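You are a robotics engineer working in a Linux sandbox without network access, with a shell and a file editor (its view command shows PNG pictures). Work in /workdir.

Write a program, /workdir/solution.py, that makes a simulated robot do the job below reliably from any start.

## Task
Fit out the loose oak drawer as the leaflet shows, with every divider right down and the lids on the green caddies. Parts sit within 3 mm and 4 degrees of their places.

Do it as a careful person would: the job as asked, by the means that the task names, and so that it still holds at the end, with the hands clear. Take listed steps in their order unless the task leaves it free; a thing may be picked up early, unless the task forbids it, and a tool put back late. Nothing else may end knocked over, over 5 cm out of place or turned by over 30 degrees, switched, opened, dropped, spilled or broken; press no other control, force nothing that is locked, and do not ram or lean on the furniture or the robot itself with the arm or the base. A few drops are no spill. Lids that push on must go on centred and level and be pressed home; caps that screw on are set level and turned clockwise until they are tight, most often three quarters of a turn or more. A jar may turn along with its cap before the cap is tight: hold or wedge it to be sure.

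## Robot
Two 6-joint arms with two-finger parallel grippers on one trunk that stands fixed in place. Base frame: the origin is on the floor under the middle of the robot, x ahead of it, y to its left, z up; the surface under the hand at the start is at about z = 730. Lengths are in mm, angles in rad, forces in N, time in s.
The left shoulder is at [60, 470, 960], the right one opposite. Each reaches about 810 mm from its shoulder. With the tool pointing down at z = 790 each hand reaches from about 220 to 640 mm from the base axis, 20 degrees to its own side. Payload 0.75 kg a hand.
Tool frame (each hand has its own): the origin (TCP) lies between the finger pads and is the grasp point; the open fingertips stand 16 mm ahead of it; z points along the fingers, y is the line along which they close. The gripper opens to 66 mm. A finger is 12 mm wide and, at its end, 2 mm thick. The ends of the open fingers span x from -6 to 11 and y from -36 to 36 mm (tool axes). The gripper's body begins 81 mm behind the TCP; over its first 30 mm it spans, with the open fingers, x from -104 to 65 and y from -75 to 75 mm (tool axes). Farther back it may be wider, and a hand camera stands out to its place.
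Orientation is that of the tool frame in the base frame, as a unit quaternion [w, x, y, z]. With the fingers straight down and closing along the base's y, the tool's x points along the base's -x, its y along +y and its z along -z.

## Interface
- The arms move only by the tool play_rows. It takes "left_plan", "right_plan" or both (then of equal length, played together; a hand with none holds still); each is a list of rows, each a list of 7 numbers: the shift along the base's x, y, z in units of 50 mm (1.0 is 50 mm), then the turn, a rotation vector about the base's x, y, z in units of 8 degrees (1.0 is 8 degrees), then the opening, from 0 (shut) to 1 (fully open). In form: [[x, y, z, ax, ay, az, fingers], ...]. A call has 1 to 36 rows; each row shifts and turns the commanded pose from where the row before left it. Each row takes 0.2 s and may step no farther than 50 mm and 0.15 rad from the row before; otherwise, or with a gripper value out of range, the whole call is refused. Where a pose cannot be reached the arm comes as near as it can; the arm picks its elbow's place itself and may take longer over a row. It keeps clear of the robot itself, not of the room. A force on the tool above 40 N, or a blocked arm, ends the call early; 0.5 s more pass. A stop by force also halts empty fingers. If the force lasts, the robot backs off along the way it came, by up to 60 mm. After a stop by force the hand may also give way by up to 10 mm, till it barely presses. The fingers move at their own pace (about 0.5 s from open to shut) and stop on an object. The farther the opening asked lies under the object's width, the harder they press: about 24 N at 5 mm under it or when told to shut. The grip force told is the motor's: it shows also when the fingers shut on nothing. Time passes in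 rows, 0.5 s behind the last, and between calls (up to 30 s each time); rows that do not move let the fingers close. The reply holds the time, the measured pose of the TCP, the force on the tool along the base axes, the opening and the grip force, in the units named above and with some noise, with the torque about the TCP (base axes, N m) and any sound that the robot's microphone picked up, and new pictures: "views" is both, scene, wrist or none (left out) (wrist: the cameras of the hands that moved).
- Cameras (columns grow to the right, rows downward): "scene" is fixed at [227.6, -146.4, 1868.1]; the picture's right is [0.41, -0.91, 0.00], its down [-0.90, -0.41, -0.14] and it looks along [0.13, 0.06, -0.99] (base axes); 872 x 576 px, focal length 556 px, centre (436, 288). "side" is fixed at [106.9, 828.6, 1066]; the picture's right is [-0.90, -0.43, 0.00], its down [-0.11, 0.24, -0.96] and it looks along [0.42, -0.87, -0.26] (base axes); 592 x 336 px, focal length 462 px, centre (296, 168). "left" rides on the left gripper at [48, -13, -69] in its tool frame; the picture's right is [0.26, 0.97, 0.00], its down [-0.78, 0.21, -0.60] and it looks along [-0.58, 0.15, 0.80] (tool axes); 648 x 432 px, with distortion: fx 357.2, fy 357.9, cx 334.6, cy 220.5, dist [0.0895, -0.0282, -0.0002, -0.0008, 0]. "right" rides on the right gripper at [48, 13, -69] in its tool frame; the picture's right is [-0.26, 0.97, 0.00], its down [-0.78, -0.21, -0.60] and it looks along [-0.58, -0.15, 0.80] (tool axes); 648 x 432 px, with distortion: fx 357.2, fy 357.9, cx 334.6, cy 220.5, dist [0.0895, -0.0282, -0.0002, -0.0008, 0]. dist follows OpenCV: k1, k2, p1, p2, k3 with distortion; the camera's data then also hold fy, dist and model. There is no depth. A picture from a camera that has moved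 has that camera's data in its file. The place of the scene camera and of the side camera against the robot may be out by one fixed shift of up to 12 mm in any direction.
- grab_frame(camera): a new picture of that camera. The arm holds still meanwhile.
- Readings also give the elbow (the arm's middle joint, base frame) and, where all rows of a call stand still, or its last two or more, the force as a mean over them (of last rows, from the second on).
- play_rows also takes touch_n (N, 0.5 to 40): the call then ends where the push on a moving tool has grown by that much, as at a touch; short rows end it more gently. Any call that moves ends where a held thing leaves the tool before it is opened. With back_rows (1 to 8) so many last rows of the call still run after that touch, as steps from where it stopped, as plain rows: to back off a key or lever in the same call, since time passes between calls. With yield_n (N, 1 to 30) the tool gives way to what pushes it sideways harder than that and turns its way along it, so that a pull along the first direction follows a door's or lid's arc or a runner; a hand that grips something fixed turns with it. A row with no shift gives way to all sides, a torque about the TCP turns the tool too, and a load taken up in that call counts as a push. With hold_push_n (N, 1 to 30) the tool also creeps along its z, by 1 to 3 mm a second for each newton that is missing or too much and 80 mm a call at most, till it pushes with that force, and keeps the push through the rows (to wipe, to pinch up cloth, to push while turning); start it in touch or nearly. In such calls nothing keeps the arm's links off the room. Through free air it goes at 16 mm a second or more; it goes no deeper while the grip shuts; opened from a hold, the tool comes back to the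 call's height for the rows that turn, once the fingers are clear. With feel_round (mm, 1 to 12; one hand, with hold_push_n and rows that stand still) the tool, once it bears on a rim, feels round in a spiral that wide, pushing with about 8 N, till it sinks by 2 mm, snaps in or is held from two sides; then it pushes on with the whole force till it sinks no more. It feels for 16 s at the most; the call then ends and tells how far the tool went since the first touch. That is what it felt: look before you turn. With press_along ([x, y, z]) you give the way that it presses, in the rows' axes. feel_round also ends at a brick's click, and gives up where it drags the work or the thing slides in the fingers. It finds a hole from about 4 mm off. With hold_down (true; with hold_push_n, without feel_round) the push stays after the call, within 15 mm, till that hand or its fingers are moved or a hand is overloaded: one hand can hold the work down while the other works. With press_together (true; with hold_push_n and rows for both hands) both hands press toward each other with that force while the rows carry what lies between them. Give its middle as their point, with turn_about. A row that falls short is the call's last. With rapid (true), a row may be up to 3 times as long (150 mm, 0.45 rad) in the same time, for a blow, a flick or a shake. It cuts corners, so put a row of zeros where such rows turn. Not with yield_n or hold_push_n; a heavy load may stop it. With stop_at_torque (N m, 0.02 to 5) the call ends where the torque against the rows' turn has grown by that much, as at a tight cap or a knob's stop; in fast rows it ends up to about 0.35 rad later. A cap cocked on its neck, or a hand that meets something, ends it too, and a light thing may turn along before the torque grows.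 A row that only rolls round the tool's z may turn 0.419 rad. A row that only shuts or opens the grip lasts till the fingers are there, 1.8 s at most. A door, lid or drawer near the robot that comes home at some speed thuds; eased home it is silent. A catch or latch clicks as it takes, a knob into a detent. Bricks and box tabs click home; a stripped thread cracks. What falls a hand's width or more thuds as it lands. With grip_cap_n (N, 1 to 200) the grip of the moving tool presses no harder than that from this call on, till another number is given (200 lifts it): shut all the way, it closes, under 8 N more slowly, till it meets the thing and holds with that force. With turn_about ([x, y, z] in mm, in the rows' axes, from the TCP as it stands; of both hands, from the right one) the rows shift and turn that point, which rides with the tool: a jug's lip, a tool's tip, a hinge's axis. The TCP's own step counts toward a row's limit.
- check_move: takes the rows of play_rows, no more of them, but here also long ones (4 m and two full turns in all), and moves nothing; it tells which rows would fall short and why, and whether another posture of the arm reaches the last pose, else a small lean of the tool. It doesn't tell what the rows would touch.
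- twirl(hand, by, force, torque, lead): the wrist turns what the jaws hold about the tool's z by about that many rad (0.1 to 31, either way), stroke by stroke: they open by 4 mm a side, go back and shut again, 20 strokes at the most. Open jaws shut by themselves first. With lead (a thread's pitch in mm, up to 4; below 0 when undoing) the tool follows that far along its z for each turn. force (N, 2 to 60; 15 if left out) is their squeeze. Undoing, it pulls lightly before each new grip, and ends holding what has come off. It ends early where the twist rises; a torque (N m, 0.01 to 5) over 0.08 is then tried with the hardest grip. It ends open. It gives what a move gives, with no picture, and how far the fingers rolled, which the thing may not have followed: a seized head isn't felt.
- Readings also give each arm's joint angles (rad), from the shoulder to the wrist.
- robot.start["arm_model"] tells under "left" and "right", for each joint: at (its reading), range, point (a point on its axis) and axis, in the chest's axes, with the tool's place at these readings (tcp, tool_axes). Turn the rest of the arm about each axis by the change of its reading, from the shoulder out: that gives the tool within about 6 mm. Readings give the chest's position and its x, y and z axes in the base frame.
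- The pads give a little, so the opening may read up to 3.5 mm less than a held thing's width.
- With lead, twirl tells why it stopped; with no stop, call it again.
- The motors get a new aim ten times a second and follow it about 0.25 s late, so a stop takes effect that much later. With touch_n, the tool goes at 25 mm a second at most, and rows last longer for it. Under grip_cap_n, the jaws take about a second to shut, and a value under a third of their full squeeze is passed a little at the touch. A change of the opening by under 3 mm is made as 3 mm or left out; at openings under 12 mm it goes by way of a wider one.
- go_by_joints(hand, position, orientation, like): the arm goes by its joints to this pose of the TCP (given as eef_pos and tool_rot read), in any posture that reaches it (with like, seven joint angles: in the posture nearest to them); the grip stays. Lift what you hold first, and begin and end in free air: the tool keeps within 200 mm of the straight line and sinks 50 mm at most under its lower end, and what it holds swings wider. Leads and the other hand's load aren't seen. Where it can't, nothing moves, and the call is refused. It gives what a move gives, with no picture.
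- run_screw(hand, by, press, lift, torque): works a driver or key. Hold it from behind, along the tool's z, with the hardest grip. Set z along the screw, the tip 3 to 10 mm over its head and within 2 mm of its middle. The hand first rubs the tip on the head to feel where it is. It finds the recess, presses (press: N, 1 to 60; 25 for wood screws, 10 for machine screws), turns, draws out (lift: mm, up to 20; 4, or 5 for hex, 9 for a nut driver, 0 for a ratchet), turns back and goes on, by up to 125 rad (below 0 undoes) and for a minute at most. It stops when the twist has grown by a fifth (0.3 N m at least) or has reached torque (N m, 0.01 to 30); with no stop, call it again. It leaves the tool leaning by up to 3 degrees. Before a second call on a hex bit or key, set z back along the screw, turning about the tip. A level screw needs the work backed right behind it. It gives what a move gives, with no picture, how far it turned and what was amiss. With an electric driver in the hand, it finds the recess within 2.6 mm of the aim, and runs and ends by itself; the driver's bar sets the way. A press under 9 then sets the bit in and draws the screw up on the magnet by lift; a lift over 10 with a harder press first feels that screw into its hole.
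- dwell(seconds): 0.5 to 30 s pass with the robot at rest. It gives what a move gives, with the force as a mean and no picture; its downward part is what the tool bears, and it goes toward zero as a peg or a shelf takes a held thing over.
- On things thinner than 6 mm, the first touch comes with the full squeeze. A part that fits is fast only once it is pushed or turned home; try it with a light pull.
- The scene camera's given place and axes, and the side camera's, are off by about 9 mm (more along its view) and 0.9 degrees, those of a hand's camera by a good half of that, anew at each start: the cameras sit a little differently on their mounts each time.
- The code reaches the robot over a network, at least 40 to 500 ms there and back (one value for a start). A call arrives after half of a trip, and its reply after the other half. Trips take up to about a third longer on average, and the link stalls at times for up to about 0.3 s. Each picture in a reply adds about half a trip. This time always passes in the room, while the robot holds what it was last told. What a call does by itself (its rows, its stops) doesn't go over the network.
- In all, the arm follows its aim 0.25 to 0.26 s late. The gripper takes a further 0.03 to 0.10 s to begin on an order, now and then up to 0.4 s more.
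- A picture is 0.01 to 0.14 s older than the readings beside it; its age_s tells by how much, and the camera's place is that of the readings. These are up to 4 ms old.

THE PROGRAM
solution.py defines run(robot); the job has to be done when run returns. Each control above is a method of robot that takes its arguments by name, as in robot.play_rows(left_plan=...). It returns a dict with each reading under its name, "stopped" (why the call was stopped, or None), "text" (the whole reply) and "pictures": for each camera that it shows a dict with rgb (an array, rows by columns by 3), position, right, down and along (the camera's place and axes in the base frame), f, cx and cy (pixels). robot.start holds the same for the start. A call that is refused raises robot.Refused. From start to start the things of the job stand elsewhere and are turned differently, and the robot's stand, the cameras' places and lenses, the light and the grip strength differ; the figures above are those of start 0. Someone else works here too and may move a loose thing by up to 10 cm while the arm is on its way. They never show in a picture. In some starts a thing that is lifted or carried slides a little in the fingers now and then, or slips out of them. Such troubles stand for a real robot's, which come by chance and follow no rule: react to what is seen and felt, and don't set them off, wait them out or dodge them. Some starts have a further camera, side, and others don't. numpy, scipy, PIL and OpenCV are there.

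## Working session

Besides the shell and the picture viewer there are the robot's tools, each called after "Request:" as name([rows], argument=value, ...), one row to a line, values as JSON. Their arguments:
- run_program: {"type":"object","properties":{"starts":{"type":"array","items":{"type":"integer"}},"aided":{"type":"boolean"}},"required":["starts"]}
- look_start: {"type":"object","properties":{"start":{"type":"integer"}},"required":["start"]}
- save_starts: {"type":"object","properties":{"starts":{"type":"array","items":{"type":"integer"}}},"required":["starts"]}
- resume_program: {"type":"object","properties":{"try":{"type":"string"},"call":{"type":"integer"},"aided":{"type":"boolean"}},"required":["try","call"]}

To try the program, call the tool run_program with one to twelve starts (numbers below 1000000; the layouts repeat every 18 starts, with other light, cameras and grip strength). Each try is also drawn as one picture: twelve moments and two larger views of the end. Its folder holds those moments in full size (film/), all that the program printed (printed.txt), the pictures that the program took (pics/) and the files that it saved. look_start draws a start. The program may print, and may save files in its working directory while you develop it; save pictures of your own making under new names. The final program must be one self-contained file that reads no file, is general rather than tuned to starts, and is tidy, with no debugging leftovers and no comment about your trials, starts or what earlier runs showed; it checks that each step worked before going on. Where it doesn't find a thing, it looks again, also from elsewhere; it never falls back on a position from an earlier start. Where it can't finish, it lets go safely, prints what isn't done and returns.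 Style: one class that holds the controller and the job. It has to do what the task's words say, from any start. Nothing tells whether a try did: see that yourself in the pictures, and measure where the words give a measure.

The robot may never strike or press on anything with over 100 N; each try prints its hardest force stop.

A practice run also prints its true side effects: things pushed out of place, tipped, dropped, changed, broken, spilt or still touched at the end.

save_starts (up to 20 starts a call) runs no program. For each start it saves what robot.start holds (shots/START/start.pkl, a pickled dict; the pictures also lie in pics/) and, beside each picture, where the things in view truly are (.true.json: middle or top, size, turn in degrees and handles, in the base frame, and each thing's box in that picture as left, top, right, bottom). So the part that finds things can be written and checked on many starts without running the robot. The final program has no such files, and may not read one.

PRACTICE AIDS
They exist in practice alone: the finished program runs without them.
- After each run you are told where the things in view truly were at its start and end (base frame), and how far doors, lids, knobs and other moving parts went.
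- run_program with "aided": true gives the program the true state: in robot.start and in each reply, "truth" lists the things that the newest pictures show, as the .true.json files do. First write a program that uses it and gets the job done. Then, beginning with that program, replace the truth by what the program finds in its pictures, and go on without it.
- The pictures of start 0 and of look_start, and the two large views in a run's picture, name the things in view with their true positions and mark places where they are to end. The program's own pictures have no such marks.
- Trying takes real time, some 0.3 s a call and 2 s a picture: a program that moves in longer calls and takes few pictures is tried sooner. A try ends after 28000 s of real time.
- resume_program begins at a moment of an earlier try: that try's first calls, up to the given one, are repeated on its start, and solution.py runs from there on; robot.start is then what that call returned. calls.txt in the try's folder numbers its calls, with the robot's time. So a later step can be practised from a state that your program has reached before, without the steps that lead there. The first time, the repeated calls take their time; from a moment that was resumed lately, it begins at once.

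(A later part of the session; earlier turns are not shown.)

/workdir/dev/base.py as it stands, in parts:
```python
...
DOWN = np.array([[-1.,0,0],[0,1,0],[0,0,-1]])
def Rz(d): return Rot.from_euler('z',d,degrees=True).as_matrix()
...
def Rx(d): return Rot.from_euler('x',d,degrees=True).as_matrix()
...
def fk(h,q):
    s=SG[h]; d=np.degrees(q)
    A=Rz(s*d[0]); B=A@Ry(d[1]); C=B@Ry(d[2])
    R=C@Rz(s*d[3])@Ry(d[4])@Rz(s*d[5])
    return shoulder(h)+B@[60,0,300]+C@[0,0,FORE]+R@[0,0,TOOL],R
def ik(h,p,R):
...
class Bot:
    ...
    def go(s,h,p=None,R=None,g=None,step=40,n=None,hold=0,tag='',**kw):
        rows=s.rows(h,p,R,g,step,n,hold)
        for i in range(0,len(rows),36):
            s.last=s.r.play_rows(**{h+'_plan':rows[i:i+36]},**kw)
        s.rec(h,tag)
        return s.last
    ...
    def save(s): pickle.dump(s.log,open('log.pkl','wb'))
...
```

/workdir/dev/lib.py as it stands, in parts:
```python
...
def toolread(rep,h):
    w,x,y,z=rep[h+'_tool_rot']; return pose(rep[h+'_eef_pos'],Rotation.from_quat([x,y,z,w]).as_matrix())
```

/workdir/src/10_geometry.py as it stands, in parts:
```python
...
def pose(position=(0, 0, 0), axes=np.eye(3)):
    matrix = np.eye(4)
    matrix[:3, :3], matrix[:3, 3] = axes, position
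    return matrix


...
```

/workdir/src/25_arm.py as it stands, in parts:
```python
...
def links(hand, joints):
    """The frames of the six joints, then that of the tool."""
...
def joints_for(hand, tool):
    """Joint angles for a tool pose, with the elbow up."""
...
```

```bash
cd /workdir && cat dev/e3.py dev/e2.py; cat > dev/t14.py <<'E'
exec(open('dev/lib.py').read())
L=pickle.load(open('runs/004_start2/log.pkl','rb'))
prev=None
for e in L[1:]:
    h=e['h']; qc=joints_for(h,pose(e['cmd'][0],e['cmd'][1])); q=joints_for(h,toolread(e['rep'],h))
    if prev is not None: print(e['tag'],'%.1f'%e['rep']['time'],'dcmd',((qc-prev[0])*1e3).round(1),'dq',((q-prev[1])*1e3).round(1),'lag',((q-qc)*1e3).round(1))
    prev=qc,q
E
python3 dev/t14.py | cut -c1-190 | head -150
```

```text
def run(robot):
    b=Bot(robot); h='right'
    import sys; sys.stdout=open('out.txt','w')
    b.go('left',[250,480,1050],DOWN)
    P=np.array([430,-100,900.]); R=Rz(20)@DOWN
    b.go(h,P,R,hold=2,tag='a')
    for k in range(4): b.go(h,hold=5,tag='wait')
    for ax in range(3):
        for st in [2]*8+[-2]*16+[2]*8:
            P[ax]+=st; b.go(h,P,R,tag='ax%d'%ax)
    for st in [.4]*5+[-.4]*10+[.4]*5:
        R=Rz(st)@R; b.go(h,P,R,tag='yaw')
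    b.save(); sys.stdout.flush()
def run(robot):
    b=Bot(robot)
    rng=np.random.default_rng(0)
    park={'left':[250,480,1050],'right':[250,-480,1050]}
    b.go('left',park['left'],DOWN)
    b.go('right',park['right'],DOWN,views='scene',tag='scene')
    D=[t for t in robot.start['truth'] if 'oak drawer' in t['name']][0]['centre']
    for h in ('right','left'):
        k=0
        while k<22:
            yaw=rng.uniform(-100,100); 
            R=Rz(yaw)@Rx(rng.uniform(-15,15))@Ry(rng.uniform(-20,20))@DOWN
            look=R@[-0.58,0,0.8]
            z=rng.uniform(880,1000)
            tgt=np.array([D[0]+rng.uniform(-90,90),D[1]-20+rng.uniform(-90,90),760])
            cam=tgt+look*((z+69-760)/look[2])
            p=cam-R@[48,0,-69]
            if reach(h,p,R)>592 or p[0]<260 or p[2]<880: continue
            b.go(h,p,R,hold=2,views='wrist',tag='cal'); k+=1
        for g in (0.6,0.3,0.12,0.0):
            b.go(h,g=g,hold=4,views='wrist',tag='fing')
        b.go(h,park[h],DOWN,g=1)
    b.save()
a 4.6 dcmd [ 838.  1216.5 -993.7    0.  -222.8  488.9] dq [ 830.7 1186.9 -957.9   11.  -235.5  475.9] lag [ -5.1 -15.3  17.3  14.7  -2.3  -8.8]
wait 6.8 dcmd [0. 0. 0. 0. 0. 0.] dq [-0.3  0.7 -0.6  0.  -0.1 -0.3] lag [ -5.4 -14.5  16.7  14.7  -2.4  -9.1]
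wait 9.1 dcmd [0. 0. 0. 0. 0. 0.] dq [-0.1  1.  -1.1 -0.   0.1 -0.1] lag [ -5.5 -13.5  15.6  14.7  -2.3  -9.3]
wait 11.2 dcmd [0. 0. 0. 0. 0. 0.] dq [ 0.   0.1  0.2  0.  -0.3 -0. ] lag [ -5.5 -13.5  15.8  14.7  -2.6  -9.3]
wait 13.5 dcmd [0. 0. 0. 0. 0. 0.] dq [-0.3  0.7 -0.6  0.  -0.1  1.7] lag [ -5.8 -12.7  15.2  14.7  -2.7  -7.6]
ax0 14.6 dcmd [ -2.7   5.7 -10.1   0.    4.5  -2.7] dq [-0.5  0.1  0.2 -0.  -0.2 -2.5] lag [ -3.6 -18.3  25.5  14.7  -7.4  -7.4]
ax0 15.8 dcmd [ -2.7   5.7 -10.3   0.    4.5  -2.7] dq [-3.3  4.2 -6.8  1.1 -2.9 -3.6] lag [ -4.3 -19.8  29.   15.8 -14.9  -8.3]
ax0 17.0 dcmd [ -2.7   5.8 -10.4   0.    4.6  -2.7] dq [ -2.8   5.  -10.6  -0.    5.6  -2.7] lag [ -4.5 -20.6  28.8  15.8 -13.8  -8.3]
ax0 18.2 dcmd [ -2.7   5.9 -10.5   0.    4.7  -2.7] dq [ -0.5   5.4 -12.   -0.6   9.4  -0.2] lag [ -2.3 -21.1  27.4  15.2  -9.1  -5.9]
ax0 19.4 dcmd [ -2.6   5.9 -10.7   0.    4.7  -2.6] dq [-3.8  2.2 -3.7  0.6 -1.3 -3.9] lag [ -3.4 -24.8  34.4  15.8 -15.2  -7.2]
ax0 20.6 dcmd [ -2.6   6.  -10.8   0.    4.8  -2.6] dq [ -3.1   5.8 -12.1  -1.7   7.5  -2.7] lag [ -3.9 -25.   33.1  14.1 -12.5  -7.2]
ax0 21.7 dcmd [ -2.6   6.1 -11.    0.    4.9  -2.6] dq [ -3.7   8.1 -12.5   1.1   6.1  -3.8] lag [ -5.  -23.   31.6  15.2 -11.4  -8.5]
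ax0 22.9 dcmd [ -2.6   6.2 -11.2   0.    5.   -2.6] dq [-1.3  3.5 -6.6 -0.   3.1 -1.3] lag [ -3.7 -25.7  36.1  15.2 -13.2  -7.1]
ax0 24.1 dcmd [ 2.6 -6.2 11.2  0.  -5.   2.6] dq [-0.5 -0.5 -1.5  0.6 -0.8 -0.5] lag [ -6.8 -19.9  23.4  15.8  -9.  -10.3]
ax0 25.3 dcmd [ 2.6 -6.1 11.   0.  -4.9  2.6] dq [ 1.3  2.  -2.  -0.6  2.7  1.4] lag [ -8.1 -11.8  10.5  15.2  -1.4 -11.5]
ax0 26.5 dcmd [ 2.6 -6.  10.8  0.  -4.8  2.6] dq [ 1.7  0.9 12.2 -1.7 -4.9  1.9] lag [ -9.   -4.8  11.8  13.5  -1.4 -12.2]
ax0 27.8 dcmd [ 2.6 -5.9 10.7  0.  -4.7  2.6] dq [ 3.3  0.7 12.8  1.8 -7.4  4.8] lag [ -8.3   1.8  13.9  15.3  -4.1 -10. ]
ax0 29.0 dcmd [ 2.7 -5.9 10.5  0.  -4.7  2.7] dq [ 0.7 -0.3 12.5  0.  -5.  -1.4] lag [-10.3   7.4  15.9  15.4  -4.5 -14.1]
ax0 30.2 dcmd [ 2.7 -5.8 10.4  0.  -4.6  2.7] dq [ 3.2 -0.2  7.5 -2.2 -3.5  3.6] lag [ -9.7  13.   13.   13.2  -3.4 -13.2]
ax0 31.4 dcmd [ 2.7 -5.7 10.3  0.  -4.5  2.7] dq [ 2.8 -0.6 10.4  1.8 -3.8  0.3] lag [ -9.6  18.2  13.1  15.   -2.6 -15.5]
ax0 32.6 dcmd [ 2.7 -5.7 10.1  0.  -4.5  2.7] dq [ 4.3 -0.8  5.9 -0.4 -2.4  4. ] lag [ -7.9  23.1   9.   14.6  -0.6 -14.2]
ax0 33.8 dcmd [ 2.7 -5.6 10.   0.  -4.4  2.7] dq [ 2.  -8.3 14.   0.1 -5.7  1.9] lag [ -8.7  20.3  13.   14.7  -1.9 -15. ]
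ax0 35.0 dcmd [ 2.7 -5.5  9.9  0.  -4.3  2.7] dq [ 2.  -4.9 10.1  0.1 -5.3  4.2] lag [ -9.4  21.   13.2  14.8  -2.9 -13.5]
ax0 36.2 dcmd [ 2.7 -5.5  9.7  0.  -4.3  2.7] dq [ 3.1 -4.4  6.9  0.1 -2.5  3.1] lag [ -9.   22.1  10.3  14.9  -1.1 -13.2]
ax0 37.4 dcmd [ 2.8 -5.4  9.6  0.  -4.2  2.8] dq [ 3.3 -5.1  8.4  0.1 -3.4  3.2] lag [ -8.5  22.5   9.1  15.   -0.3 -12.7]
ax0 38.6 dcmd [ 2.8 -5.4  9.5  0.  -4.1  2.8] dq [ 3.9 -8.9 14.4 -1.  -7.3  4. ] lag [ -7.4  19.   14.   14.   -3.4 -11.5]
ax0 39.9 dcmd [ 2.8 -5.3  9.4  0.  -4.1  2.8] dq [ 1.1 -3.   6.   0.  -3.   1.1] lag [ -9.1  21.4  10.6  14.   -2.4 -13.2]
ax0 41.1 dcmd [ 2.8 -5.3  9.3  0.  -4.   2.8] dq [ 2.1 -8.  14.7  0.1 -6.7  2. ] lag [ -9.8  18.6  16.   14.1  -5.1 -14. ]
ax0 42.2 dcmd [ 2.8 -5.2  9.2  0.  -4.   2.8] dq [ 1.4 -4.9  8.   0.1 -3.1  1.3] lag [-11.2  18.9  14.8  14.2  -4.2 -15.5]
ax0 43.4 dcmd [-2.8  5.2 -9.2  0.   4.  -2.8] dq [ 0.  -0.6  0.8  0.  -0.1  0. ] lag [ -8.4  13.1  24.8  14.2  -8.3 -12.7]
ax0 44.6 dcmd [-2.8  5.3 -9.3  0.   4.  -2.8] dq [ 0.2  0.2 -4.2  0.5  1.2  0.1] lag [ -5.4   8.   29.9  14.7 -11.1  -9.8]
ax0 45.8 dcmd [-2.8  5.3 -9.4  0.   4.1 -2.8] dq [-1.5 -0.6 -6.6 -0.8  2.8 -1.3] lag [ -4.1   2.1  32.6  13.9 -12.4  -8.2]
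ax0 47.0 dcmd [-2.8  5.4 -9.5  0.   4.1 -2.8] dq [ -2.4  -0.4 -12.9   1.4   4.9  -2.6] lag [ -3.7  -3.7  29.3  15.3 -11.6  -8.1]
ax0 48.1 dcmd [-2.8  5.4 -9.6  0.   4.2 -2.8] dq [-1.9 -0.4 -4.8 -1.2  3.6 -1.5] lag [ -2.9  -9.5  34.1  14.  -12.2  -6.8]
ax0 49.3 dcmd [-2.7  5.5 -9.7  0.   4.3 -2.7] dq [ -2.2   0.5 -10.1   1.    4.1  -2.3] lag [ -2.3 -14.5  33.7  15.  -12.3  -6.4]
ax0 50.5 dcmd [-2.7  5.5 -9.9  0.   4.3 -2.7] dq [ -3.1  -0.7 -10.2  -0.2   3.7  -2.9] lag [ -2.7 -20.7  33.4  14.8 -13.   -6.6]
ax0 51.6 dcmd [ -2.7   5.6 -10.    0.    4.4  -2.7] dq [-2.8  1.1 -9.9 -0.7  4.3 -0.5] lag [ -2.7 -25.2  33.5  14.1 -13.   -4.4]
ax1 52.8 dcmd [  2.7   5.7 -10.1   0.    4.5   2.7] dq [  0.1   5.9 -10.1  -0.    4.2   0.2] lag [ -5.3 -25.   33.6  14.1 -13.3  -6.9]
ax1 54.0 dcmd [  2.7   5.7 -10.3   0.    4.5   2.7] dq [ -0.4   7.  -12.1  -0.    5.1  -0.3] lag [ -8.3 -23.7  31.7  14.1 -12.7  -9.9]
ax1 55.4 dcmd [  2.7   5.8 -10.4   0.    4.6   2.7] dq [  2.3   7.8 -10.7  -0.    2.9   2.4] lag [ -8.7 -21.7  31.4  14.1 -14.4 -10.3]
ax1 56.5 dcmd [  2.7   5.9 -10.5   0.    4.7   2.7] dq [  3.5   7.5 -10.6  -0.    3.1   3.6] lag [ -7.8 -20.1  31.3  14.  -16.   -9.4]
ax1 57.7 dcmd [  2.6   5.9 -10.7   0.    4.7   2.6] dq [ 1.2  1.9 -6.2 -0.   4.2  1.3] lag [ -9.3 -24.1  35.8  14.  -16.5 -10.7]
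ax1 58.9 dcmd [  2.6   6.  -10.8   0.    4.8   2.6] dq [ 3.4  3.6 -9.5 -0.   5.9  3.4] lag [ -8.5 -26.5  37.1  14.  -15.5  -9.9]
ax1 60.1 dcmd [  2.6   6.1 -11.    0.    4.9   2.6] dq [ 3.1  4.8 -9.3 -0.   4.4  3.1] lag [ -8.1 -27.8  38.8  14.  -15.9  -9.4]
ax1 61.3 dcmd [  2.6   6.2 -11.2   0.    5.    2.6] dq [  2.6   9.7 -15.7   1.2   7.6   2.5] lag [ -8.1 -24.2  34.3  15.1 -13.3  -9.5]
ax1 62.5 dcmd [-2.6 -6.2 11.2  0.  -5.  -2.6] dq [ 0.1  1.4 -2.9 -0.   1.5  0.1] lag [ -5.4 -16.7  20.2  15.1  -6.9  -6.8]
ax1 63.9 dcmd [-2.6 -6.1 11.   0.  -4.9 -2.6] dq [-1.3 -0.7  7.4 -0.5 -3.9 -3.2] lag [ -4.  -11.3  16.7  14.7  -5.8  -7.4]
ax1 65.1 dcmd [-2.6 -6.  10.8  0.  -4.8 -2.6] dq [-2.8  1.2 14.9 -0.2 -6.1 -2.9] lag [-4.2 -4.1 20.8 14.4 -7.1 -7.7]
ax1 66.3 dcmd [-2.6 -5.9 10.7  0.  -4.7 -2.6] dq [-1.7 -0.4  9.   0.7 -4.1  0. ] lag [-3.3  1.4 19.1 15.2 -6.5 -5. ]
ax1 67.5 dcmd [-2.7 -5.9 10.5  0.  -4.7 -2.7] dq [-1.2  0.4 11.2 -1.5 -3.3 -2.9] lag [-1.8  7.7 19.8 13.7 -5.1 -5.3]
ax1 68.7 dcmd [-2.7 -5.8 10.4  0.  -4.6 -2.7] dq [-3.6 -0.   4.5 -0.6 -1.7 -3.5] lag [-2.7 13.5 13.9 13.1 -2.2 -6.1]
ax1 69.9 dcmd [-2.7 -5.7 10.3  0.  -4.5 -2.7] dq [-3.3 -2.4 16.5  0.6 -9.6 -1.7] lag [-3.4 16.8 20.1 13.7 -7.2 -5.1]
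ax1 71.2 dcmd [-2.7 -5.7 10.1  0.  -4.5 -2.7] dq [-3.4 -2.6  4.7  1.  -0.4 -5.6] lag [-4.1 19.9 14.6 14.8 -3.2 -8. ]
ax1 72.4 dcmd [-2.7 -5.6 10.   0.  -4.4 -2.7] dq [-2.9 -6.5 11.  -0.1 -4.5 -2.9] lag [-4.2 19.  15.6 14.7 -3.3 -8.2]
ax1 73.5 dcmd [-2.7 -5.5  9.9  0.  -4.3 -2.7] dq [-2.7 -4.6  7.3 -0.1 -2.6 -2.7] lag [-4.2 20.  13.1 14.6 -1.6 -8.2]
ax1 74.8 dcmd [-2.7 -5.5  9.7  0.  -4.3 -2.7] dq [-1.3 -8.7 14.5 -0.  -5.8 -1.3] lag [-2.7 16.8 17.9 14.6 -3.2 -6.8]
ax1 75.9 dcmd [-2.8 -5.4  9.6  0.  -4.2 -2.8] dq [-2.9 -6.6 13.5 -1.2 -8.5 -2.7] lag [-2.8 15.6 21.7 13.4 -7.5 -6.8]
ax1 77.1 dcmd [-2.8 -5.4  9.5  0.  -4.1 -2.8] dq [-2.1 -4.4  6.2 -0.1 -1.7 -2.1] lag [-2.2 16.6 18.4 13.3 -5.1 -6.1]
ax1 78.2 dcmd [-2.8 -5.3  9.4  0.  -4.1 -2.8] dq [-1.8 -4.1  8.4 -0.  -4.3 -1.9] lag [-1.2 17.8 17.4 13.3 -5.3 -5.2]
ax1 79.5 dcmd [-2.8 -5.3  9.3  0.  -4.  -2.8] dq [-4.  -5.9  5.3 -0.1  0.6 -4. ] lag [-2.4 17.2 13.4 13.2 -0.6 -6.3]
ax1 80.6 dcmd [-2.8 -5.2  9.2  0.  -4.  -2.8] dq [-3.5 -3.8 10.2 -0.1 -6.4 -3.6] lag [-3.1 18.6 14.4 13.1 -3.  -7.1]
ax1 81.7 dcmd [ 2.8  5.2 -9.2  0.   4.   2.8] dq [-0.1 -0.5  0.1 -0.   0.3 -0.1] lag [ -6.1  12.9  23.7  13.1  -6.6 -10. ]
ax1 83.0 dcmd [ 2.8  5.3 -9.3  0.   4.   2.8] dq [-0.   0.2 -5.9  0.6  3.   1.8] lag [ -8.9   7.8  27.1  13.7  -7.7 -11. ]
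ax1 84.2 dcmd [ 2.8  5.3 -9.4  0.   4.1  2.8] dq [ 3.1 -1.2 -8.4  0.1  2.3  3.2] lag [ -8.6   1.3  28.1  13.7  -9.4 -10.6]
ax1 85.3 dcmd [ 2.8  5.4 -9.5  0.   4.1  2.8] dq [ 2.8 -0.5 -4.3  0.6  2.   2.7] lag [ -8.5  -4.6  33.3  14.3 -11.6 -10.6]
ax1 86.6 dcmd [ 2.8  5.4 -9.6  0.   4.2  2.8] dq [  3.7   1.6 -15.6  -0.    6.8   1.9] lag [ -7.6  -8.4  27.4  14.3  -9.  -11.5]
ax1 87.9 dcmd [ 2.7  5.5 -9.7  0.   4.3  2.7] dq [ 1.5 -1.2 -2.7 -0.6 -0.6  1.6] lag [ -8.8 -15.1  34.4  13.7 -13.8 -12.6]
ax1 89.1 dcmd [ 2.7  5.5 -9.9  0.   4.3  2.7] dq [ 3.8  0.  -7.3 -0.6  2.8  2.1] lag [ -7.7 -20.6  37.   13.1 -15.4 -13.3]
ax1 90.2 dcmd [  2.7   5.6 -10.    0.    4.4   2.7] dq [  3.2   3.8 -15.3   1.    5.9   5.1] lag [ -7.2 -22.4  31.7  14.1 -13.9 -10.9]
ax2 91.4 dcmd [ 0.  -1.7 -3.8  0.   5.5  0. ] dq [ 0.   1.1 -8.7 -0.   7.6  0.1] lag [ -7.2 -19.7  26.8  14.1 -11.8 -10.8]
ax2 92.7 dcmd [ 0.  -1.6 -3.9  0.   5.5  0. ] dq [-0.1  2.1 -6.   0.6  8.4 -0.1] lag [ -7.3 -16.   24.7  14.7  -8.9 -11. ]
ax2 93.9 dcmd [ 0.  -1.6 -4.   0.   5.6  0. ] dq [ 0.7  1.3 -6.  -0.5  7.5  0.9] lag [ -6.6 -13.1  22.7  14.2  -7.  -10. ]
ax2 95.1 dcmd [ 0.  -1.6 -4.   0.   5.6 -0. ] dq [ 0.4 -1.5 -5.4 -1.2  5.3  0.8] lag [ -6.1 -13.1  21.2  13.   -7.2  -9.3]
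ax2 96.2 dcmd [ 0.  -1.5 -4.1  0.   5.6  0. ] dq [-0.4  0.9 -4.4  0.6  7.9 -0.4] lag [ -6.5 -10.7  21.   13.6  -5.   -9.7]
ax2 97.5 dcmd [ 0.  -1.5 -4.2  0.   5.6  0. ] dq [ 0.1 -1.1  0.9  0.   0.2  0.1] lag [ -6.4 -10.3  26.   13.6 -10.4  -9.6]
ax2 98.7 dcmd [ 0.  -1.4 -4.2  0.   5.7 -0. ] dq [ 0.5  0.4 -1.1 -0.5  3.4  0.6] lag [ -5.9  -8.4  29.2  13.1 -12.6  -9. ]
ax2 99.8 dcmd [ 0.  -1.4 -4.3  0.   5.7  0. ] dq [-0.3  0.3 -1.2  1.1  2.6 -2.5] lag [ -6.2  -6.7  32.2  14.2 -15.8 -11.4]
ax2 101.1 dcmd [ 0.   1.4  4.3  0.  -5.7  0. ] dq [-0.1  0.6 -2.1 -0.   1.5 -0.1] lag [ -6.3  -7.5  25.8  14.2  -8.6 -11.5]
ax2 102.3 dcmd [ 0.   1.4  4.2  0.  -5.7  0. ] dq [-0.1 -0.4  0.1 -0.   0.3 -0.1] lag [ -6.5  -9.3  21.7  14.2  -2.6 -11.7]
ax2 103.4 dcmd [ 0.   1.5  4.2  0.  -5.6  0. ] dq [ 0.2  0.2 -0.3 -0.1 -7.1  2.1] lag [ -6.3 -10.6  17.2  14.1  -4.   -9.5]
ax2 104.7 dcmd [ 0.   1.5  4.1  0.  -5.6 -0. ] dq [ 0.   0.8 -0.4  0.  -0.4 -0. ] lag [ -6.3 -11.3  12.7  14.2   1.2  -9.5]
ax2 105.9 dcmd [ 0.   1.6  4.   0.  -5.6  0. ] dq [ -0.5  -1.    5.6   1.1 -10.1  -2.8] lag [ -6.8 -13.9  14.2  15.2  -3.3 -12.3]
ax2 107.0 dcmd [ 0.   1.6  4.   0.  -5.6  0. ] dq [ 0.1 -0.7  2.6 -0.6 -6.3  0.2] lag [ -6.7 -16.2  12.8  14.6  -4.  -12.2]
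ax2 108.2 dcmd [ 0.   1.6  3.9  0.  -5.5  0. ] dq [ 0.3  0.3  3.2  0.  -3.5  0.2] lag [ -6.4 -17.5  12.1  14.6  -2.  -12. ]
ax2 109.4 dcmd [ 0.   1.7  3.8  0.  -5.5 -0. ] dq [ 0.1  0.1  1.5  0.  -1.6  0.1] lag [ -6.3 -19.1   9.8  14.6   1.9 -11.8]
ax2 110.6 dcmd [ 0.   1.7  3.8  0.  -5.5  0. ] dq [-0.3  1.9  0.8  0.5 -5.4 -0.5] lag [ -6.6 -18.9   6.8  15.2   1.9 -12.3]
ax2 111.8 dcmd [ 0.   1.8  3.7  0.  -5.5  0. ] dq [-0.   0.2  5.1  0.  -5.3 -0.1] lag [ -6.6 -20.5   8.2  15.2   2.1 -12.4]
ax2 112.9 dcmd [ 0.   1.8  3.6  0.  -5.4  0. ] dq [ -0.    0.   13.3   0.  -13.3  -0.2] lag [ -6.6 -22.3  17.9  15.2  -5.8 -12.6]
ax2 114.1 dcmd [ 0.   1.8  3.6  0.  -5.4 -0. ] dq [-0.3  1.2  2.6  0.  -3.8 -0.3] lag [ -6.9 -22.9  16.9  15.2  -4.2 -13. ]
ax2 115.2 dcmd [ 0.   1.9  3.5  0.  -5.4  0. ] dq [ 0.8  0.6  3.  -1.2 -5.3  1.1] lag [ -6.1 -24.1  16.4  14.1  -4.1 -11.9]
ax2 116.5 dcmd [ 0.   1.9  3.4  0.  -5.3  0. ] dq [-0.9  0.8  6.1  1.2 -5.2 -1.2] lag [ -6.9 -25.2  19.   15.3  -4.  -13.1]
ax2 117.7 dcmd [ 0.   1.9  3.4  0.  -5.3  0. ] dq [ 0.8  0.4  4.4 -1.2 -6.5  1. ] lag [ -6.1 -26.7  20.1  14.1  -5.2 -12.1]
ax2 118.9 dcmd [ 0.   2.   3.3  0.  -5.3 -0. ] dq [ 0.1  2.   2.7  0.  -4.6  0.1] lag [ -5.9 -26.7  19.4  14.1  -4.5 -12. ]
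ax2 120.0 dcmd [ 0.  -2.  -3.3  0.   5.3  0. ] dq [ 0.7  0.3  4.6 -0.5 -2.1  0.8] lag [ -5.2 -24.4  27.3  13.6 -12.  -11.2]
ax2 121.3 dcmd [ 0.  -1.9 -3.4  0.   5.3 -0. ] dq [-1.1  0.5 -1.6  0.6  5.5 -1.2] lag [ -6.3 -22.   29.1  14.2 -11.8 -12.4]
ax2 122.5 dcmd [ 0.  -1.9 -3.4  0.   5.3 -0. ] dq [-0.2  0.5 -1.6  1.2  2.7 -0.4] lag [ -6.4 -19.6  31.   15.4 -14.4 -12.8]
ax2 123.8 dcmd [ 0.  -1.9 -3.5  0.   5.4  0. ] dq [-0.2  2.  -3.5  0.1  8.8 -0.1] lag [ -6.6 -15.7  31.   15.5 -11.  -12.9]
ax2 125.0 dcmd [ 0.  -1.8 -3.6  0.   5.4  0. ] dq [ 0.6 -0.8 -2.7 -1.7  4.6  1.1] lag [ -6.  -14.7  31.9  13.8 -11.8 -11.8]
ax2 126.2 dcmd [ 0.  -1.8 -3.6  0.   5.4 -0. ] dq [ 0.   0.8 -2.5 -0.   1.7  0. ] lag [ -6.  -12.1  33.   13.8 -15.5 -11.8]
ax2 127.4 dcmd [ 0.  -1.8 -3.7  0.   5.5  0. ] dq [-0.3 -0.6  0.4  0.6  4.6  1.6] lag [ -6.2 -11.   37.1  14.4 -16.4 -10.2]
ax2 128.7 dcmd [ 0.  -1.7 -3.8  0.   5.5 -0. ] dq [ 0.2 -1.   0.2 -0.5  3.7  0.3] lag [ -6.  -10.3  41.1  13.9 -18.2  -9.9]
yaw 129.9 dcmd [ 0.  0.  0.  0.  0. -7.] dq [ 0.1  0.9 -3.3 -0.   2.4  0.2] lag [ -5.9  -9.4  37.8  13.9 -15.8  -2.7]
yaw 131.2 dcmd [ 0.  0.  0.  0.  0. -7.] dq [-0.5 -1.5  0.9  0.5 -2.2 -6.8] lag [ -6.4 -10.9  38.7  14.4 -17.9  -2.6]
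yaw 132.3 dcmd [ 0.  0.  0.  0.  0. -7.] dq [  0.    1.6 -15.6  -0.1  14.   -9.9] lag [-6.3 -9.3 23.1 14.3 -3.9 -5.6]
yaw 133.5 dcmd [ 0.  0.  0.  0.  0. -7.] dq [-0.2 -1.5  0.9  0.5 -2.2 -6.2] lag [ -6.5 -10.8  24.   14.8  -6.1  -4.8]
yaw 134.7 dcmd [ 0.  0.  0.  0.  0. -7.] dq [ 0.1  0.8 -1.7 -0.   1.  -6.1] lag [ -6.4 -10.   22.3  14.8  -5.1  -3.9]
yaw 135.9 dcmd [0. 0. 0. 0. 0. 7.] dq [ 0.   0.5 -1.2 -0.   0.7  0. ] lag [ -6.4  -9.5  21.1  14.8  -4.4 -10.9]
yaw 137.1 dcmd [0. 0. 0. 0. 0. 7.] dq [-0.   0.1  0.3  0.  -0.4  6.3] lag [ -6.4  -9.5  21.4  14.8  -4.8 -11.6]
yaw 138.3 dcmd [0. 0. 0. 0. 0. 7.] dq [ 0.1 -0.3  0.6  0.  -0.3  8. ] lag [ -6.3  -9.8  21.9  14.8  -5.1 -10.6]
yaw 139.5 dcmd [0. 0. 0. 0. 0. 7.] dq [-0.  -0.   0.   0.  -0.1  4.3] lag [ -6.3  -9.8  22.   14.8  -5.1 -13.3]
yaw 140.7 dcmd [0. 0. 0. 0. 0. 7.] dq [-0.   0.   0.3  0.  -0.4  8.2] lag [ -6.3  -9.8  22.3  14.9  -5.5 -12.1]
yaw 141.9 dcmd [0. 0. 0. 0. 0. 7.] dq [ 0.1 -0.2  0.7  0.  -0.5  4.1] lag [ -6.1 -10.   23.   14.9  -6.  -15. ]
yaw 143.2 dcmd [0. 0. 0. 0. 0. 7.] dq [-0.   0.   0.3  0.  -0.4 10.2] lag [ -6.2  -9.9  23.3  14.9  -6.4 -11.8]
yaw 144.4 dcmd [0. 0. 0. 0. 0. 7.] dq [ 0.6  0.9 -1.4 -1.6  1.5  8.9] lag [-5.5 -9.  21.9 13.3 -4.9 -9.9]
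yaw 145.5 dcmd [0. 0. 0. 0. 0. 7.] dq [ 0.1 -0.3  0.6  0.  -0.3  6.4] lag [ -5.4  -9.3  22.5  13.3  -5.2 -10.5]
yaw 146.7 dcmd [0. 0. 0. 0. 0. 7.] dq [-0.1 -0.3  0.5  0.  -0.2  1.8] lag [ -5.6  -9.6  23.   13.3  -5.4 -15.7]
yaw 147.8 dcmd [ 0.  0.  0.  0.  0. -7.] dq [-0.1  0.4 -0.3 -0.  -0.1 -0.1] lag [-5.7 -9.2 22.7 13.3 -5.5 -8.9]
yaw 149.0 dcmd [ 0.  0.  0.  0.  0. -7.] dq [ 0.   0.  -0.  -0.   0.  -3.9] lag [-5.7 -9.2 22.6 13.3 -5.5 -5.8]
yaw 150.2 dcmd [ 0.  0.  0.  0.  0. -7.] dq [-0.1 -0.2  0.4 -0.  -0.2 -4.4] lag [-5.8 -9.5 23.1 13.3 -5.6 -3.2]
yaw 151.3 dcmd [ 0.  0.  0.  0.  0. -7.] dq [-0.6 -0.9  1.5  1.6 -1.8 -8.9] lag [ -6.4 -10.3  24.6  14.9  -7.4  -5.1]
yaw 152.6 dcmd [ 0.  0.  0.  0.  0. -7.] dq [-0.1  0.8 -1.7 -0.   1.  -6.4] lag [-6.6 -9.5 22.9 14.9 -6.4 -4.5]
```

```bash
cd /workdir && cat > dev/t14.py <<'E'
exec(open('dev/lib.py').read())
L=pickle.load(open('runs/004_start2/log.pkl','rb'))
np.set_printoptions(precision=3)
for e in L[1:]:
    h=e['h']; r=e['rep']; qc=joints_for(h,pose(e['cmd'][0],e['cmd'][1])); q=np.delete(r[h+'_joint angles'],2)
    if 14<r['time']<34 or 104<r['time']<136:
      print(e['tag'],'%.1f'%r['time'],'perr',(np.array(r[h+'_eef_pos'])-e['cmd'][0]).round(1),'lag',((q-qc)*1e3).round(0),'fk',(links(h,q)[-1][:3,3]-r[h+'_eef_pos']).round(1),r[h+'_elbow'],r[h+'_tool_rot'],r['chest position'],r[h+'_wrist_force'])
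print(L[-1]['rep']['text'])
E
python3 dev/t14.py | cut -c1-250
```

```text
ax0 14.6 perr [-3.6 -2.2  2.1] lag [ -5. -17.  24.  16.  -8. -10.] fk [ 0.6  0.2 -0.1] [222.0, -311.1, 1165.1] [-0.004, -0.174, 0.985, 0.006] [0.1, -0.0, 960.1] [-8.9, -9.1, -1.5]
ax0 15.8 perr [-3.  -1.8  1.9] lag [ -3. -18.  26.  16. -11.  -9.] fk [-0.6  0.4 -0.2] [222.9, -309.9, 1163.9] [-0.002, -0.174, 0.985, 0.008] [0.1, -0.0, 960.1] [-10.7, -8.6, -2.0]
ax0 17.0 perr [-3.  -1.9  2.4] lag [ -4. -17.  22.  16.  -8.  -9.] fk [ 0.2  0.3 -0.2] [223.9, -309.9, 1162.0] [-0.002, -0.174, 0.985, 0.008] [0.1, -0.0, 960.1] [-9.6, -9.7, -1.8]
ax0 18.2 perr [-4.1 -1.5  3.1] lag [ -2. -19.  26.  16.  -8.  -7.] fk [-0.3  0.4 -0.4] [225.0, -309.0, 1160.9] [-0.003, -0.174, 0.985, 0.007] [0.1, -0.0, 960.1] [-10.9, -9.5, -1.2]
ax0 19.4 perr [-4.  -2.1  3. ] lag [ -2. -21.  29.  16. -11.  -8.] fk [-0.4  0.7 -0.4] [225.9, -309.0, 1160.0] [-0.002, -0.174, 0.985, 0.008] [0.1, -0.0, 960.1] [-10.2, -9.7, -2.1]
ax0 20.6 perr [-3.7 -2.6  3.5] lag [ -3. -22.  29.  16. -10.  -8.] fk [-0.1  0.7 -0.3] [227.0, -309.1, 1158.9] [-0.002, -0.174, 0.985, 0.007] [0.1, -0.0, 960.1] [-11.2, -9.6, -2.0]
ax0 21.7 perr [-3.4 -2.8  2.9] lag [ -4. -21.  28.  16. -10.  -8.] fk [-0.1  0.9  0.2] [228.8, -309.1, 1158.0] [-0.003, -0.174, 0.985, 0.007] [0.1, -0.0, 960.1] [-11.0, -9.4, -1.9]
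ax0 22.9 perr [-4.3 -2.7  3. ] lag [ -3. -25.  34.  16. -13.  -7.] fk [ 0.   0.6 -0. ] [230.0, -309.0, 1157.1] [-0.003, -0.174, 0.985, 0.007] [0.1, -0.0, 960.1] [-10.9, -10.2, -2.1]
ax0 24.1 perr [-1.8 -2.4  3.7] lag [ -6. -16.  18.  16.  -5. -10.] fk [-0.1  0.7 -0.3] [230.0, -308.0, 1155.9] [-0.002, -0.174, 0.985, 0.008] [0.1, -0.0, 960.1] [-5.9, -5.9, 0.3]
ax0 25.3 perr [-0.3 -2.1  3.2] lag [ -8. -10.   8.  16.  -0. -12.] fk [ 0.2  0.2 -0.1] [230.0, -308.0, 1155.9] [-0.003, -0.174, 0.985, 0.007] [0.1, -0.0, 960.1] [3.9, 4.5, 3.4]
ax0 26.5 perr [-0.3 -3.2 -0.9] lag [ -9.  -2.  10.  16.  -1. -13.] fk [-0.3  0.4 -0.9] [230.0, -308.0, 1155.9] [-0.006, -0.174, 0.985, 0.004] [0.1, -0.0, 960.1] [5.4, 4.6, 2.2]
ax0 27.8 perr [-1.1 -3.  -5. ] lag [ -9.   4.  12.  16.  -3. -12.] fk [ 0.2  0.1 -0.3] [229.0, -307.0, 1156.2] [-0.009, -0.173, 0.985, 0.003] [0.1, -0.0, 960.1] [8.0, 7.3, 1.4]
ax0 29.0 perr [-1.  -4.3 -8.5] lag [ -9.   9.  13.  16.  -3. -14.] fk [-0.2  0.7 -0.3] [229.0, -307.0, 1156.2] [-0.012, -0.174, 0.985, 0.001] [0.1, -0.0, 960.1] [8.1, 8.1, 0.6]
ax0 30.2 perr [ -0.8  -4.3 -10.6] lag [-10.  15.  12.  16.  -3. -16.] fk [-0.3  0.3 -0.8] [229.0, -307.0, 1156.2] [-0.013, -0.174, 0.985, -0.001] [0.1, -0.0, 960.1] [10.5, 8.5, 1.1]
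ax0 31.4 perr [ -1.5  -4.4 -13.3] lag [-10.  21.  10.  16.  -1. -15.] fk [ 0.2  0.4 -0.4] [228.1, -306.1, 1156.1] [-0.016, -0.175, 0.985, -0.002] [0.1, -0.0, 960.1] [11.1, 10.1, -0.2]
ax0 32.6 perr [ -1.8  -3.6 -14.6] lag [ -8.  25.   5.  16.   1. -14.] fk [0.3 0.4 0.2] [227.2, -305.9, 1157.0] [-0.017, -0.175, 0.984, -0.003] [0.1, -0.0, 960.1] [11.0, 11.6, -1.0]
ax0 33.8 perr [ -2.   -4.3 -14.3] lag [-10.  21.  10.  16.  -1. -15.] fk [0.7 0.  0.2] [226.0, -307.0, 1159.2] [-0.017, -0.175, 0.984, -0.003] [0.1, -0.0, 960.1] [10.6, 10.8, -1.1]
ax2 104.7 perr [-1.7 -2.4  2.2] lag [ -7. -11.  12.  14.  -2. -12.] fk [ 0.9  0.1 -0.1] [221.1, -310.8, 1166.3] [-0.005, -0.174, 0.985, 0.005] [0.1, -0.0, 960.1] [-1.2, -2.7, 2.1]
ax2 105.9 perr [-1.2 -2.   3.1] lag [ -7. -12.  11.  14.  -3. -12.] fk [0.9 0.1 0.1] [221.1, -310.8, 1166.3] [-0.003, -0.175, 0.985, 0.007] [0.1, -0.0, 960.1] [3.5, 4.1, 2.8]
ax2 107.0 perr [-0.7 -1.6  4.7] lag [ -7. -14.   9.  14.  -1. -12.] fk [ 0.5 -0.2 -0. ] [221.1, -310.8, 1166.3] [-0.001, -0.175, 0.985, 0.008] [0.1, -0.0, 960.1] [1.8, 2.5, 3.2]
ax2 108.2 perr [-0.9 -1.6  5.6] lag [ -7. -16.   9.  14.  -0. -12.] fk [ 0.6 -0.2 -0.1] [221.1, -310.8, 1166.3] [-0.001, -0.175, 0.985, 0.008] [0.1, -0.0, 960.1] [2.9, 3.2, 3.0]
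ax2 109.4 perr [-1.  -1.6  7.1] lag [ -7. -15.   5.  14.   3. -12.] fk [ 0.9 -0.  -0.7] [221.1, -310.8, 1166.3] [-0.001, -0.175, 0.985, 0.008] [0.1, -0.0, 960.1] [-0.6, -1.0, 2.3]
ax2 110.6 perr [-0.4 -1.1  7.9] lag [ -7. -17.   5.  14.   4. -12.] fk [ 0.5 -0.4 -0.3] [221.1, -310.8, 1166.3] [0.0, -0.175, 0.985, 0.009] [0.1, -0.0, 960.1] [1.5, 2.7, 2.9]
ax2 111.8 perr [-0.6 -1.3  8.3] lag [ -7. -19.   6.  14.   3. -12.] fk [ 0.6 -0.3 -0.2] [221.1, -310.8, 1166.3] [0.0, -0.175, 0.985, 0.009] [0.1, -0.0, 960.1] [1.4, 1.8, 3.3]
ax2 112.9 perr [-1.2 -1.9  6.4] lag [ -7. -21.  13.  14.  -3. -12.] fk [ 0.9 -0.   0.5] [221.1, -310.8, 1166.3] [0.0, -0.175, 0.985, 0.009] [0.1, -0.0, 960.1] [1.1, 2.2, 3.2]
ax2 114.1 perr [-1.1 -2.   7. ] lag [ -7. -20.  15.  14.  -3. -12.] fk [ 0.5 -0.2 -0.6] [221.0, -311.1, 1165.1] [0.0, -0.175, 0.985, 0.009] [0.1, -0.0, 960.1] [2.2, 2.9, 3.5]
ax2 115.2 perr [-1.1 -1.7  7.8] lag [ -7. -22.  15.  14.  -3. -12.] fk [ 0.4 -0.6 -0.6] [221.0, -311.1, 1165.1] [0.001, -0.175, 0.985, 0.009] [0.1, -0.0, 960.1] [3.0, 2.3, 3.5]
ax2 116.5 perr [-1.4 -2.3  7.6] lag [ -7. -22.  17.  14.  -3. -12.] fk [ 0.5 -0.2 -0.9] [221.0, -311.1, 1165.1] [0.0, -0.175, 0.985, 0.009] [0.1, -0.0, 960.1] [0.8, 0.7, 3.6]
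ax2 117.7 perr [-1.5 -2.1  8.1] lag [ -7. -24.  16.  14.  -5. -12.] fk [ 1.   0.  -0.3] [222.0, -310.0, 1165.0] [0.001, -0.175, 0.985, 0.009] [0.1, -0.0, 960.1] [3.1, 0.7, 2.9]
ax2 118.9 perr [-1.5 -2.   8.3] lag [ -7. -25.  19.  14.  -5. -12.] fk [ 0.6 -0.6 -0.7] [222.0, -310.0, 1165.0] [0.001, -0.175, 0.985, 0.009] [0.1, -0.0, 960.1] [1.9, 1.4, 2.9]
ax2 120.0 perr [-2.3 -2.4  4.8] lag [ -7. -21.  22.  14.  -8. -12.] fk [ 1.  -0.5 -0.3] [221.9, -309.9, 1163.9] [0.0, -0.175, 0.985, 0.008] [0.1, -0.0, 960.1] [-5.9, -6.6, 0.1]
ax2 121.3 perr [-2.5 -3.2  3. ] lag [ -7. -19.  26.  14.  -8. -12.] fk [ 0.5 -0.4 -0.5] [221.9, -309.9, 1163.9] [-0.002, -0.175, 0.985, 0.007] [0.1, -0.0, 960.1] [-6.7, -7.3, -0.5]
ax2 122.5 perr [-2.7 -3.2  1.2] lag [ -7. -17.  27.  14. -12. -12.] fk [ 0.8 -0.3 -0.1] [221.9, -309.9, 1163.9] [-0.003, -0.175, 0.985, 0.007] [0.1, -0.0, 960.1] [-5.6, -4.8, -1.2]
ax2 123.8 perr [-3.3 -3.9 -0.8] lag [ -7. -15.  31.  14. -12. -12.] fk [ 0.6 -0.3 -0.1] [221.9, -309.9, 1163.9] [-0.006, -0.175, 0.985, 0.005] [0.1, -0.0, 960.1] [-6.9, -7.0, -1.8]
ax2 125.0 perr [-3.4 -4.  -1.6] lag [ -7. -14.  30.  14. -12. -12.] fk [ 0.8 -0.2 -0.1] [221.9, -309.9, 1163.9] [-0.006, -0.175, 0.985, 0.004] [0.1, -0.0, 960.1] [-7.8, -7.2, -2.1]
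ax2 126.2 perr [-3.2 -3.8 -3.3] lag [ -7. -12.  33.  14. -16. -12.] fk [ 0.5 -0.5 -0.2] [221.9, -309.9, 1163.9] [-0.006, -0.175, 0.985, 0.004] [0.1, -0.0, 960.1] [-2.1, -1.4, -0.1]
ax2 127.4 perr [-3.9 -4.5 -5.1] lag [ -7. -10.  37.  14. -16. -12.] fk [ 0.5 -0.5 -0.3] [221.9, -309.9, 1163.9] [-0.008, -0.174, 0.985, 0.003] [0.1, -0.0, 960.1] [-4.5, -5.0, -2.8]
ax2 128.7 perr [-4.4 -5.  -6.6] lag [ -7.  -8.  36.  14. -15. -12.] fk [ 0.8 -0.2  0.3] [221.9, -309.9, 1163.9] [-0.009, -0.174, 0.985, 0.002] [0.1, -0.0, 960.1] [-4.9, -6.1, -4.0]
yaw 129.9 perr [-4.2 -4.7 -6.1] lag [ -7.  -8.  34.  14. -15.  -5.] fk [ 1.  -0.1  0.4] [221.9, -309.9, 1163.9] [-0.009, -0.174, 0.985, 0.002] [0.1, -0.0, 960.1] [-5.4, -5.0, -2.8]
yaw 131.2 perr [-3.9 -4.6 -5.6] lag [ -7.  -8.  34.  14. -15.  -3.] fk [ 0.7 -0.2 -0.1] [221.9, -309.9, 1163.9] [-0.008, -0.177, 0.984, 0.003] [0.1, -0.0, 960.1] [-4.6, -3.6, -2.9]
yaw 132.3 perr [-3.  -3.7 -1.9] lag [-7. -8. 22. 14. -4. -7.] fk [ 0.5 -0.4 -0.3] [221.9, -309.9, 1163.9] [-0.008, -0.182, 0.983, 0.003] [0.1, -0.0, 960.1] [-8.6, -7.0, -0.8]
yaw 133.5 perr [-2.8 -3.5 -1.4] lag [-7. -8. 19. 14. -4. -5.] fk [ 0.8 -0.   0.1] [221.9, -309.9, 1163.9] [-0.007, -0.185, 0.983, 0.004] [0.1, -0.0, 960.1] [-5.9, -4.5, -1.6]
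yaw 134.7 perr [-2.7 -3.3 -1.3] lag [-7. -8. 19. 14. -4. -5.] fk [ 0.7 -0.2 -0. ] [221.9, -309.9, 1163.9] [-0.007, -0.188, 0.982, 0.004] [0.1, -0.0, 960.1] [-5.2, -6.3, -1.9]
yaw 135.9 perr [-2.6 -3.2 -1.2] lag [ -7.  -8.  19.  14.  -4. -12.] fk [ 0.6 -0.3 -0.1] [221.9, -309.9, 1163.9] [-0.007, -0.188, 0.982, 0.004] [0.1, -0.0, 960.1] [1.3, 2.4, 1.2]
time: 152.6
left_eef_pos: [249.5, 479.8, 1052.7]
left_tool_rot: [0.003, -0.002, 1.0, -0.003]
left_wrist_force: [0.4, 0.2, -0.1]
left_wrist_torque: [-0.05, 0.01, 0.02]
left_gripper_width: 66.1
left_grasp_force: 0.0
left_joint angles: [-0.059, -0.567, 0.0, 2.114, 0.009, 1.59, -0.056]
left_elbow: [-51.0, 462.9, 1245.0]
right_eef_pos: [427.4, -103.3, 898.3]
right_tool_rot: [-0.007, -0.171, 0.985, 0.004]
right_wrist_force: [0.0, 1.2, 0.8]
right_wrist_torque: [-0.03, 0.02, -0.04]
right_gripper_width: 66.1
right_grasp_force: 0.0
right_joint angles: [0.778, 0.644, 0.0, 1.147, 0.016, 1.358, 0.431]
right_elbow: [221.9, -309.9, 1163.9]
right joints allow a turn about the tool's z of: [2.618, -3.491]
chest position: [0.1, -0.0, 960.1]
chest axes: [[1.0, 0.0, 0.0], [0.0, 1.0, 0.0], [0.0, 0.0, 1.0]]
```

```bash
cd /workdir && cat > dev/e5.py <<'E'
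def run(robot):
    b=Bot(robot); h='right'
    import sys; sys.stdout=open('out.txt','w')
    b.go('left',[250,480,1050],DOWN)
    P=np.array([430,-60,850.]); R=Rx(20)@Rz(90)@DOWN
    b.go(h,P,R,hold=2,tag='a')
    q=ik(h,P,R)
    for j,st in ((0,2),(1,6),(2,4),(3,5),(4,4),(5,3)):
        for s in [1]*10+[-1]*18+[1]*14:
            q[j]+=s*st*1e-3; p,R=fk(h,q); b.go(h,p,R,tag='j%d'%j)
    b.save(); sys.stdout.flush()
E
cat dev/base.py dev/e5.py > solution.py
```

```text
(no output)
```

Request:
run_program(starts=[2,14], aided=true)

```text
start 2: the program ran to its end; ended at 311 s after 254 calls; force stops 0; side effects: none; picture: runs/006_start2/film.png
truly, at the start (base frame, mm): lane divider middle [417.0, 425.0, 759.0], turned 0.0 degrees; one-slot divider middle [417.0, 315.0, 759.0], turned 0.0 degrees; lane divider middle [417.0, 370.0, 759.0], turned 0.0 degrees; long walnut divider middle [417.0, 480.0, 759.0], turned 0.0 degrees; short walnut divider middle [582.0, -159.0, 755.0], turned 60.0 degrees; short walnut divider middle [474.0, -254.0, 755.0], turned -40.0 degrees; painted caddy middle [291.0, -231.0, 768.0], turned -71.0 degrees; walnut caddy middle [305.0, -327.0, 768.0], turned -19.0 degrees; walnut caddy middle [372.0, -214.0, 768.0], turned -159.0 degrees; painted caddy middle [527.0, -419.0, 765.0], turned -123.0 degrees; caddy lid middle [398.0, -366.0, 754.0], turned 137.0 degrees; caddy lid middle [495.0, -325.0, 754.0], turned -82.0 degrees; loose oak drawer middle [420.0, 76.0, 789.0], turned -180.0 degrees; drawer kit board middle [425.0, 60.0, 741.0], turned -90.0 degrees; electric cross screwdriver middle [679.0, -167.0, 889.0], turned -90.0 degrees
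truly, at the end (base frame, mm): lane divider middle [417.0, 425.0, 759.0], turned 0.0 degrees; one-slot divider middle [417.0, 315.0, 759.0], turned 0.0 degrees; lane divider middle [417.0, 370.0, 759.0], turned 0.0 degrees; long walnut divider middle [417.0, 480.0, 759.0], turned 0.0 degrees; short walnut divider middle [582.0, -159.0, 755.0], turned 60.0 degrees; short walnut divider middle [474.0, -254.0, 755.0], turned -40.0 degrees; painted caddy middle [291.0, -231.0, 768.0], turned -71.0 degrees; walnut caddy middle [305.0, -327.0, 768.0], turned -19.0 degrees; walnut caddy middle [372.0, -214.0, 768.0], turned -159.0 degrees; painted caddy middle [527.0, -419.0, 765.0], turned -123.0 degrees; caddy lid middle [398.0, -366.0, 754.0], turned 137.0 degrees; caddy lid middle [495.0, -325.0, 754.0], turned -82.0 degrees; drawer kit board middle [425.0, 60.0, 741.0], turned -90.0 degrees; loose oak drawer middle [420.0, 76.0, 789.0], turned -180.0 degrees; way bar (green end pushed in: it drives in; red: o middle [674.0, -167.0, 838.0], slid to 5.0 (shut -5.0, open 5.0); electric cross screwdriver middle [679.0, -167.0, 889.0], turned -90.0 degrees
truly, parts that move: way bar (green end pushed in: it drives in; red: o slides from -5 (shut) to 5 (open) mm: 5 at the start, 5 to 5 on the way, 5 at the end; electric cross screwdriver shaft turns from 0 (shut) to 360 (open) degrees: 0 at the start, 0 to 0 on the way, 0 at the end

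start 14: the program ran to its end; ended at 202 s after 254 calls; force stops 0; side effects: none; picture: runs/006_start14/film.png
truly, at the start (base frame, mm): lane divider middle [468.0, 375.0, 759.0], turned 0.0 degrees; one-slot divider middle [468.0, 265.0, 759.0], turned 0.0 degrees; lane divider middle [468.0, 320.0, 759.0], turned 0.0 degrees; long walnut divider middle [468.0, 430.0, 759.0], turned 0.0 degrees; short walnut divider middle [635.0, -220.0, 755.0], turned -104.0 degrees; short walnut divider middle [580.0, -275.0, 759.0], turned 0.0 degrees; painted caddy middle [495.0, -372.0, 768.0], turned -163.0 degrees; walnut caddy middle [299.0, -396.0, 768.0], turned -110.0 degrees; walnut caddy middle [486.0, -211.0, 768.0], turned 2.0 degrees; painted caddy middle [646.0, -343.0, 768.0], turned 88.0 degrees; caddy lid middle [387.0, -380.0, 754.0], turned -8.0 degrees; caddy lid middle [571.0, -356.0, 754.0], turned -88.0 degrees; loose oak drawer middle [470.0, 25.0, 789.0], turned 180.0 degrees; drawer kit board middle [475.0, 10.0, 741.0], turned -90.0 degrees; electric cross screwdriver middle [729.0, -217.0, 889.0], turned -90.0 degrees; way bar (green end pushed in: it drives in; red: o middle [724.0, -217.0, 838.0], slid to 5.0 (shut -5.0, open 5.0)
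truly, at the end (base frame, mm): lane divider middle [468.0, 375.0, 759.0], turned 0.0 degrees; one-slot divider middle [468.0, 265.0, 759.0], turned 0.0 degrees; lane divider middle [468.0, 320.0, 759.0], turned 0.0 degrees; long walnut divider middle [468.0, 430.0, 759.0], turned 0.0 degrees; short walnut divider middle [635.0, -220.0, 755.0], turned -104.0 degrees; short walnut divider middle [580.0, -275.0, 759.0], turned 0.0 degrees; painted caddy middle [495.0, -372.0, 768.0], turned -163.0 degrees; walnut caddy middle [299.0, -396.0, 768.0], turned -110.0 degrees; walnut caddy middle [486.0, -211.0, 768.0], turned 2.0 degrees; painted caddy middle [646.0, -343.0, 768.0], turned 88.0 degrees; caddy lid middle [387.0, -380.0, 754.0], turned -8.0 degrees; caddy lid middle [571.0, -356.0, 754.0], turned -88.0 degrees; drawer kit board middle [475.0, 10.0, 741.0], turned -90.0 degrees; loose oak drawer middle [470.0, 25.0, 789.0], turned 180.0 degrees; way bar (green end pushed in: it drives in; red: o middle [724.0, -217.0, 838.0], slid to 5.0 (shut -5.0, open 5.0); electric cross screwdriver middle [729.0, -217.0, 889.0], turned -90.0 degrees
truly, parts that move: way bar (green end pushed in: it drives in; red: o slides from -5 (shut) to 5 (open) mm: 5 at the start, 5 to 5 on the way, 5 at the end; electric cross screwdriver shaft turns from 0 (shut) to 360 (open) degrees: 0 at the start, 0 to 0 on the way, 0 at the end
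```

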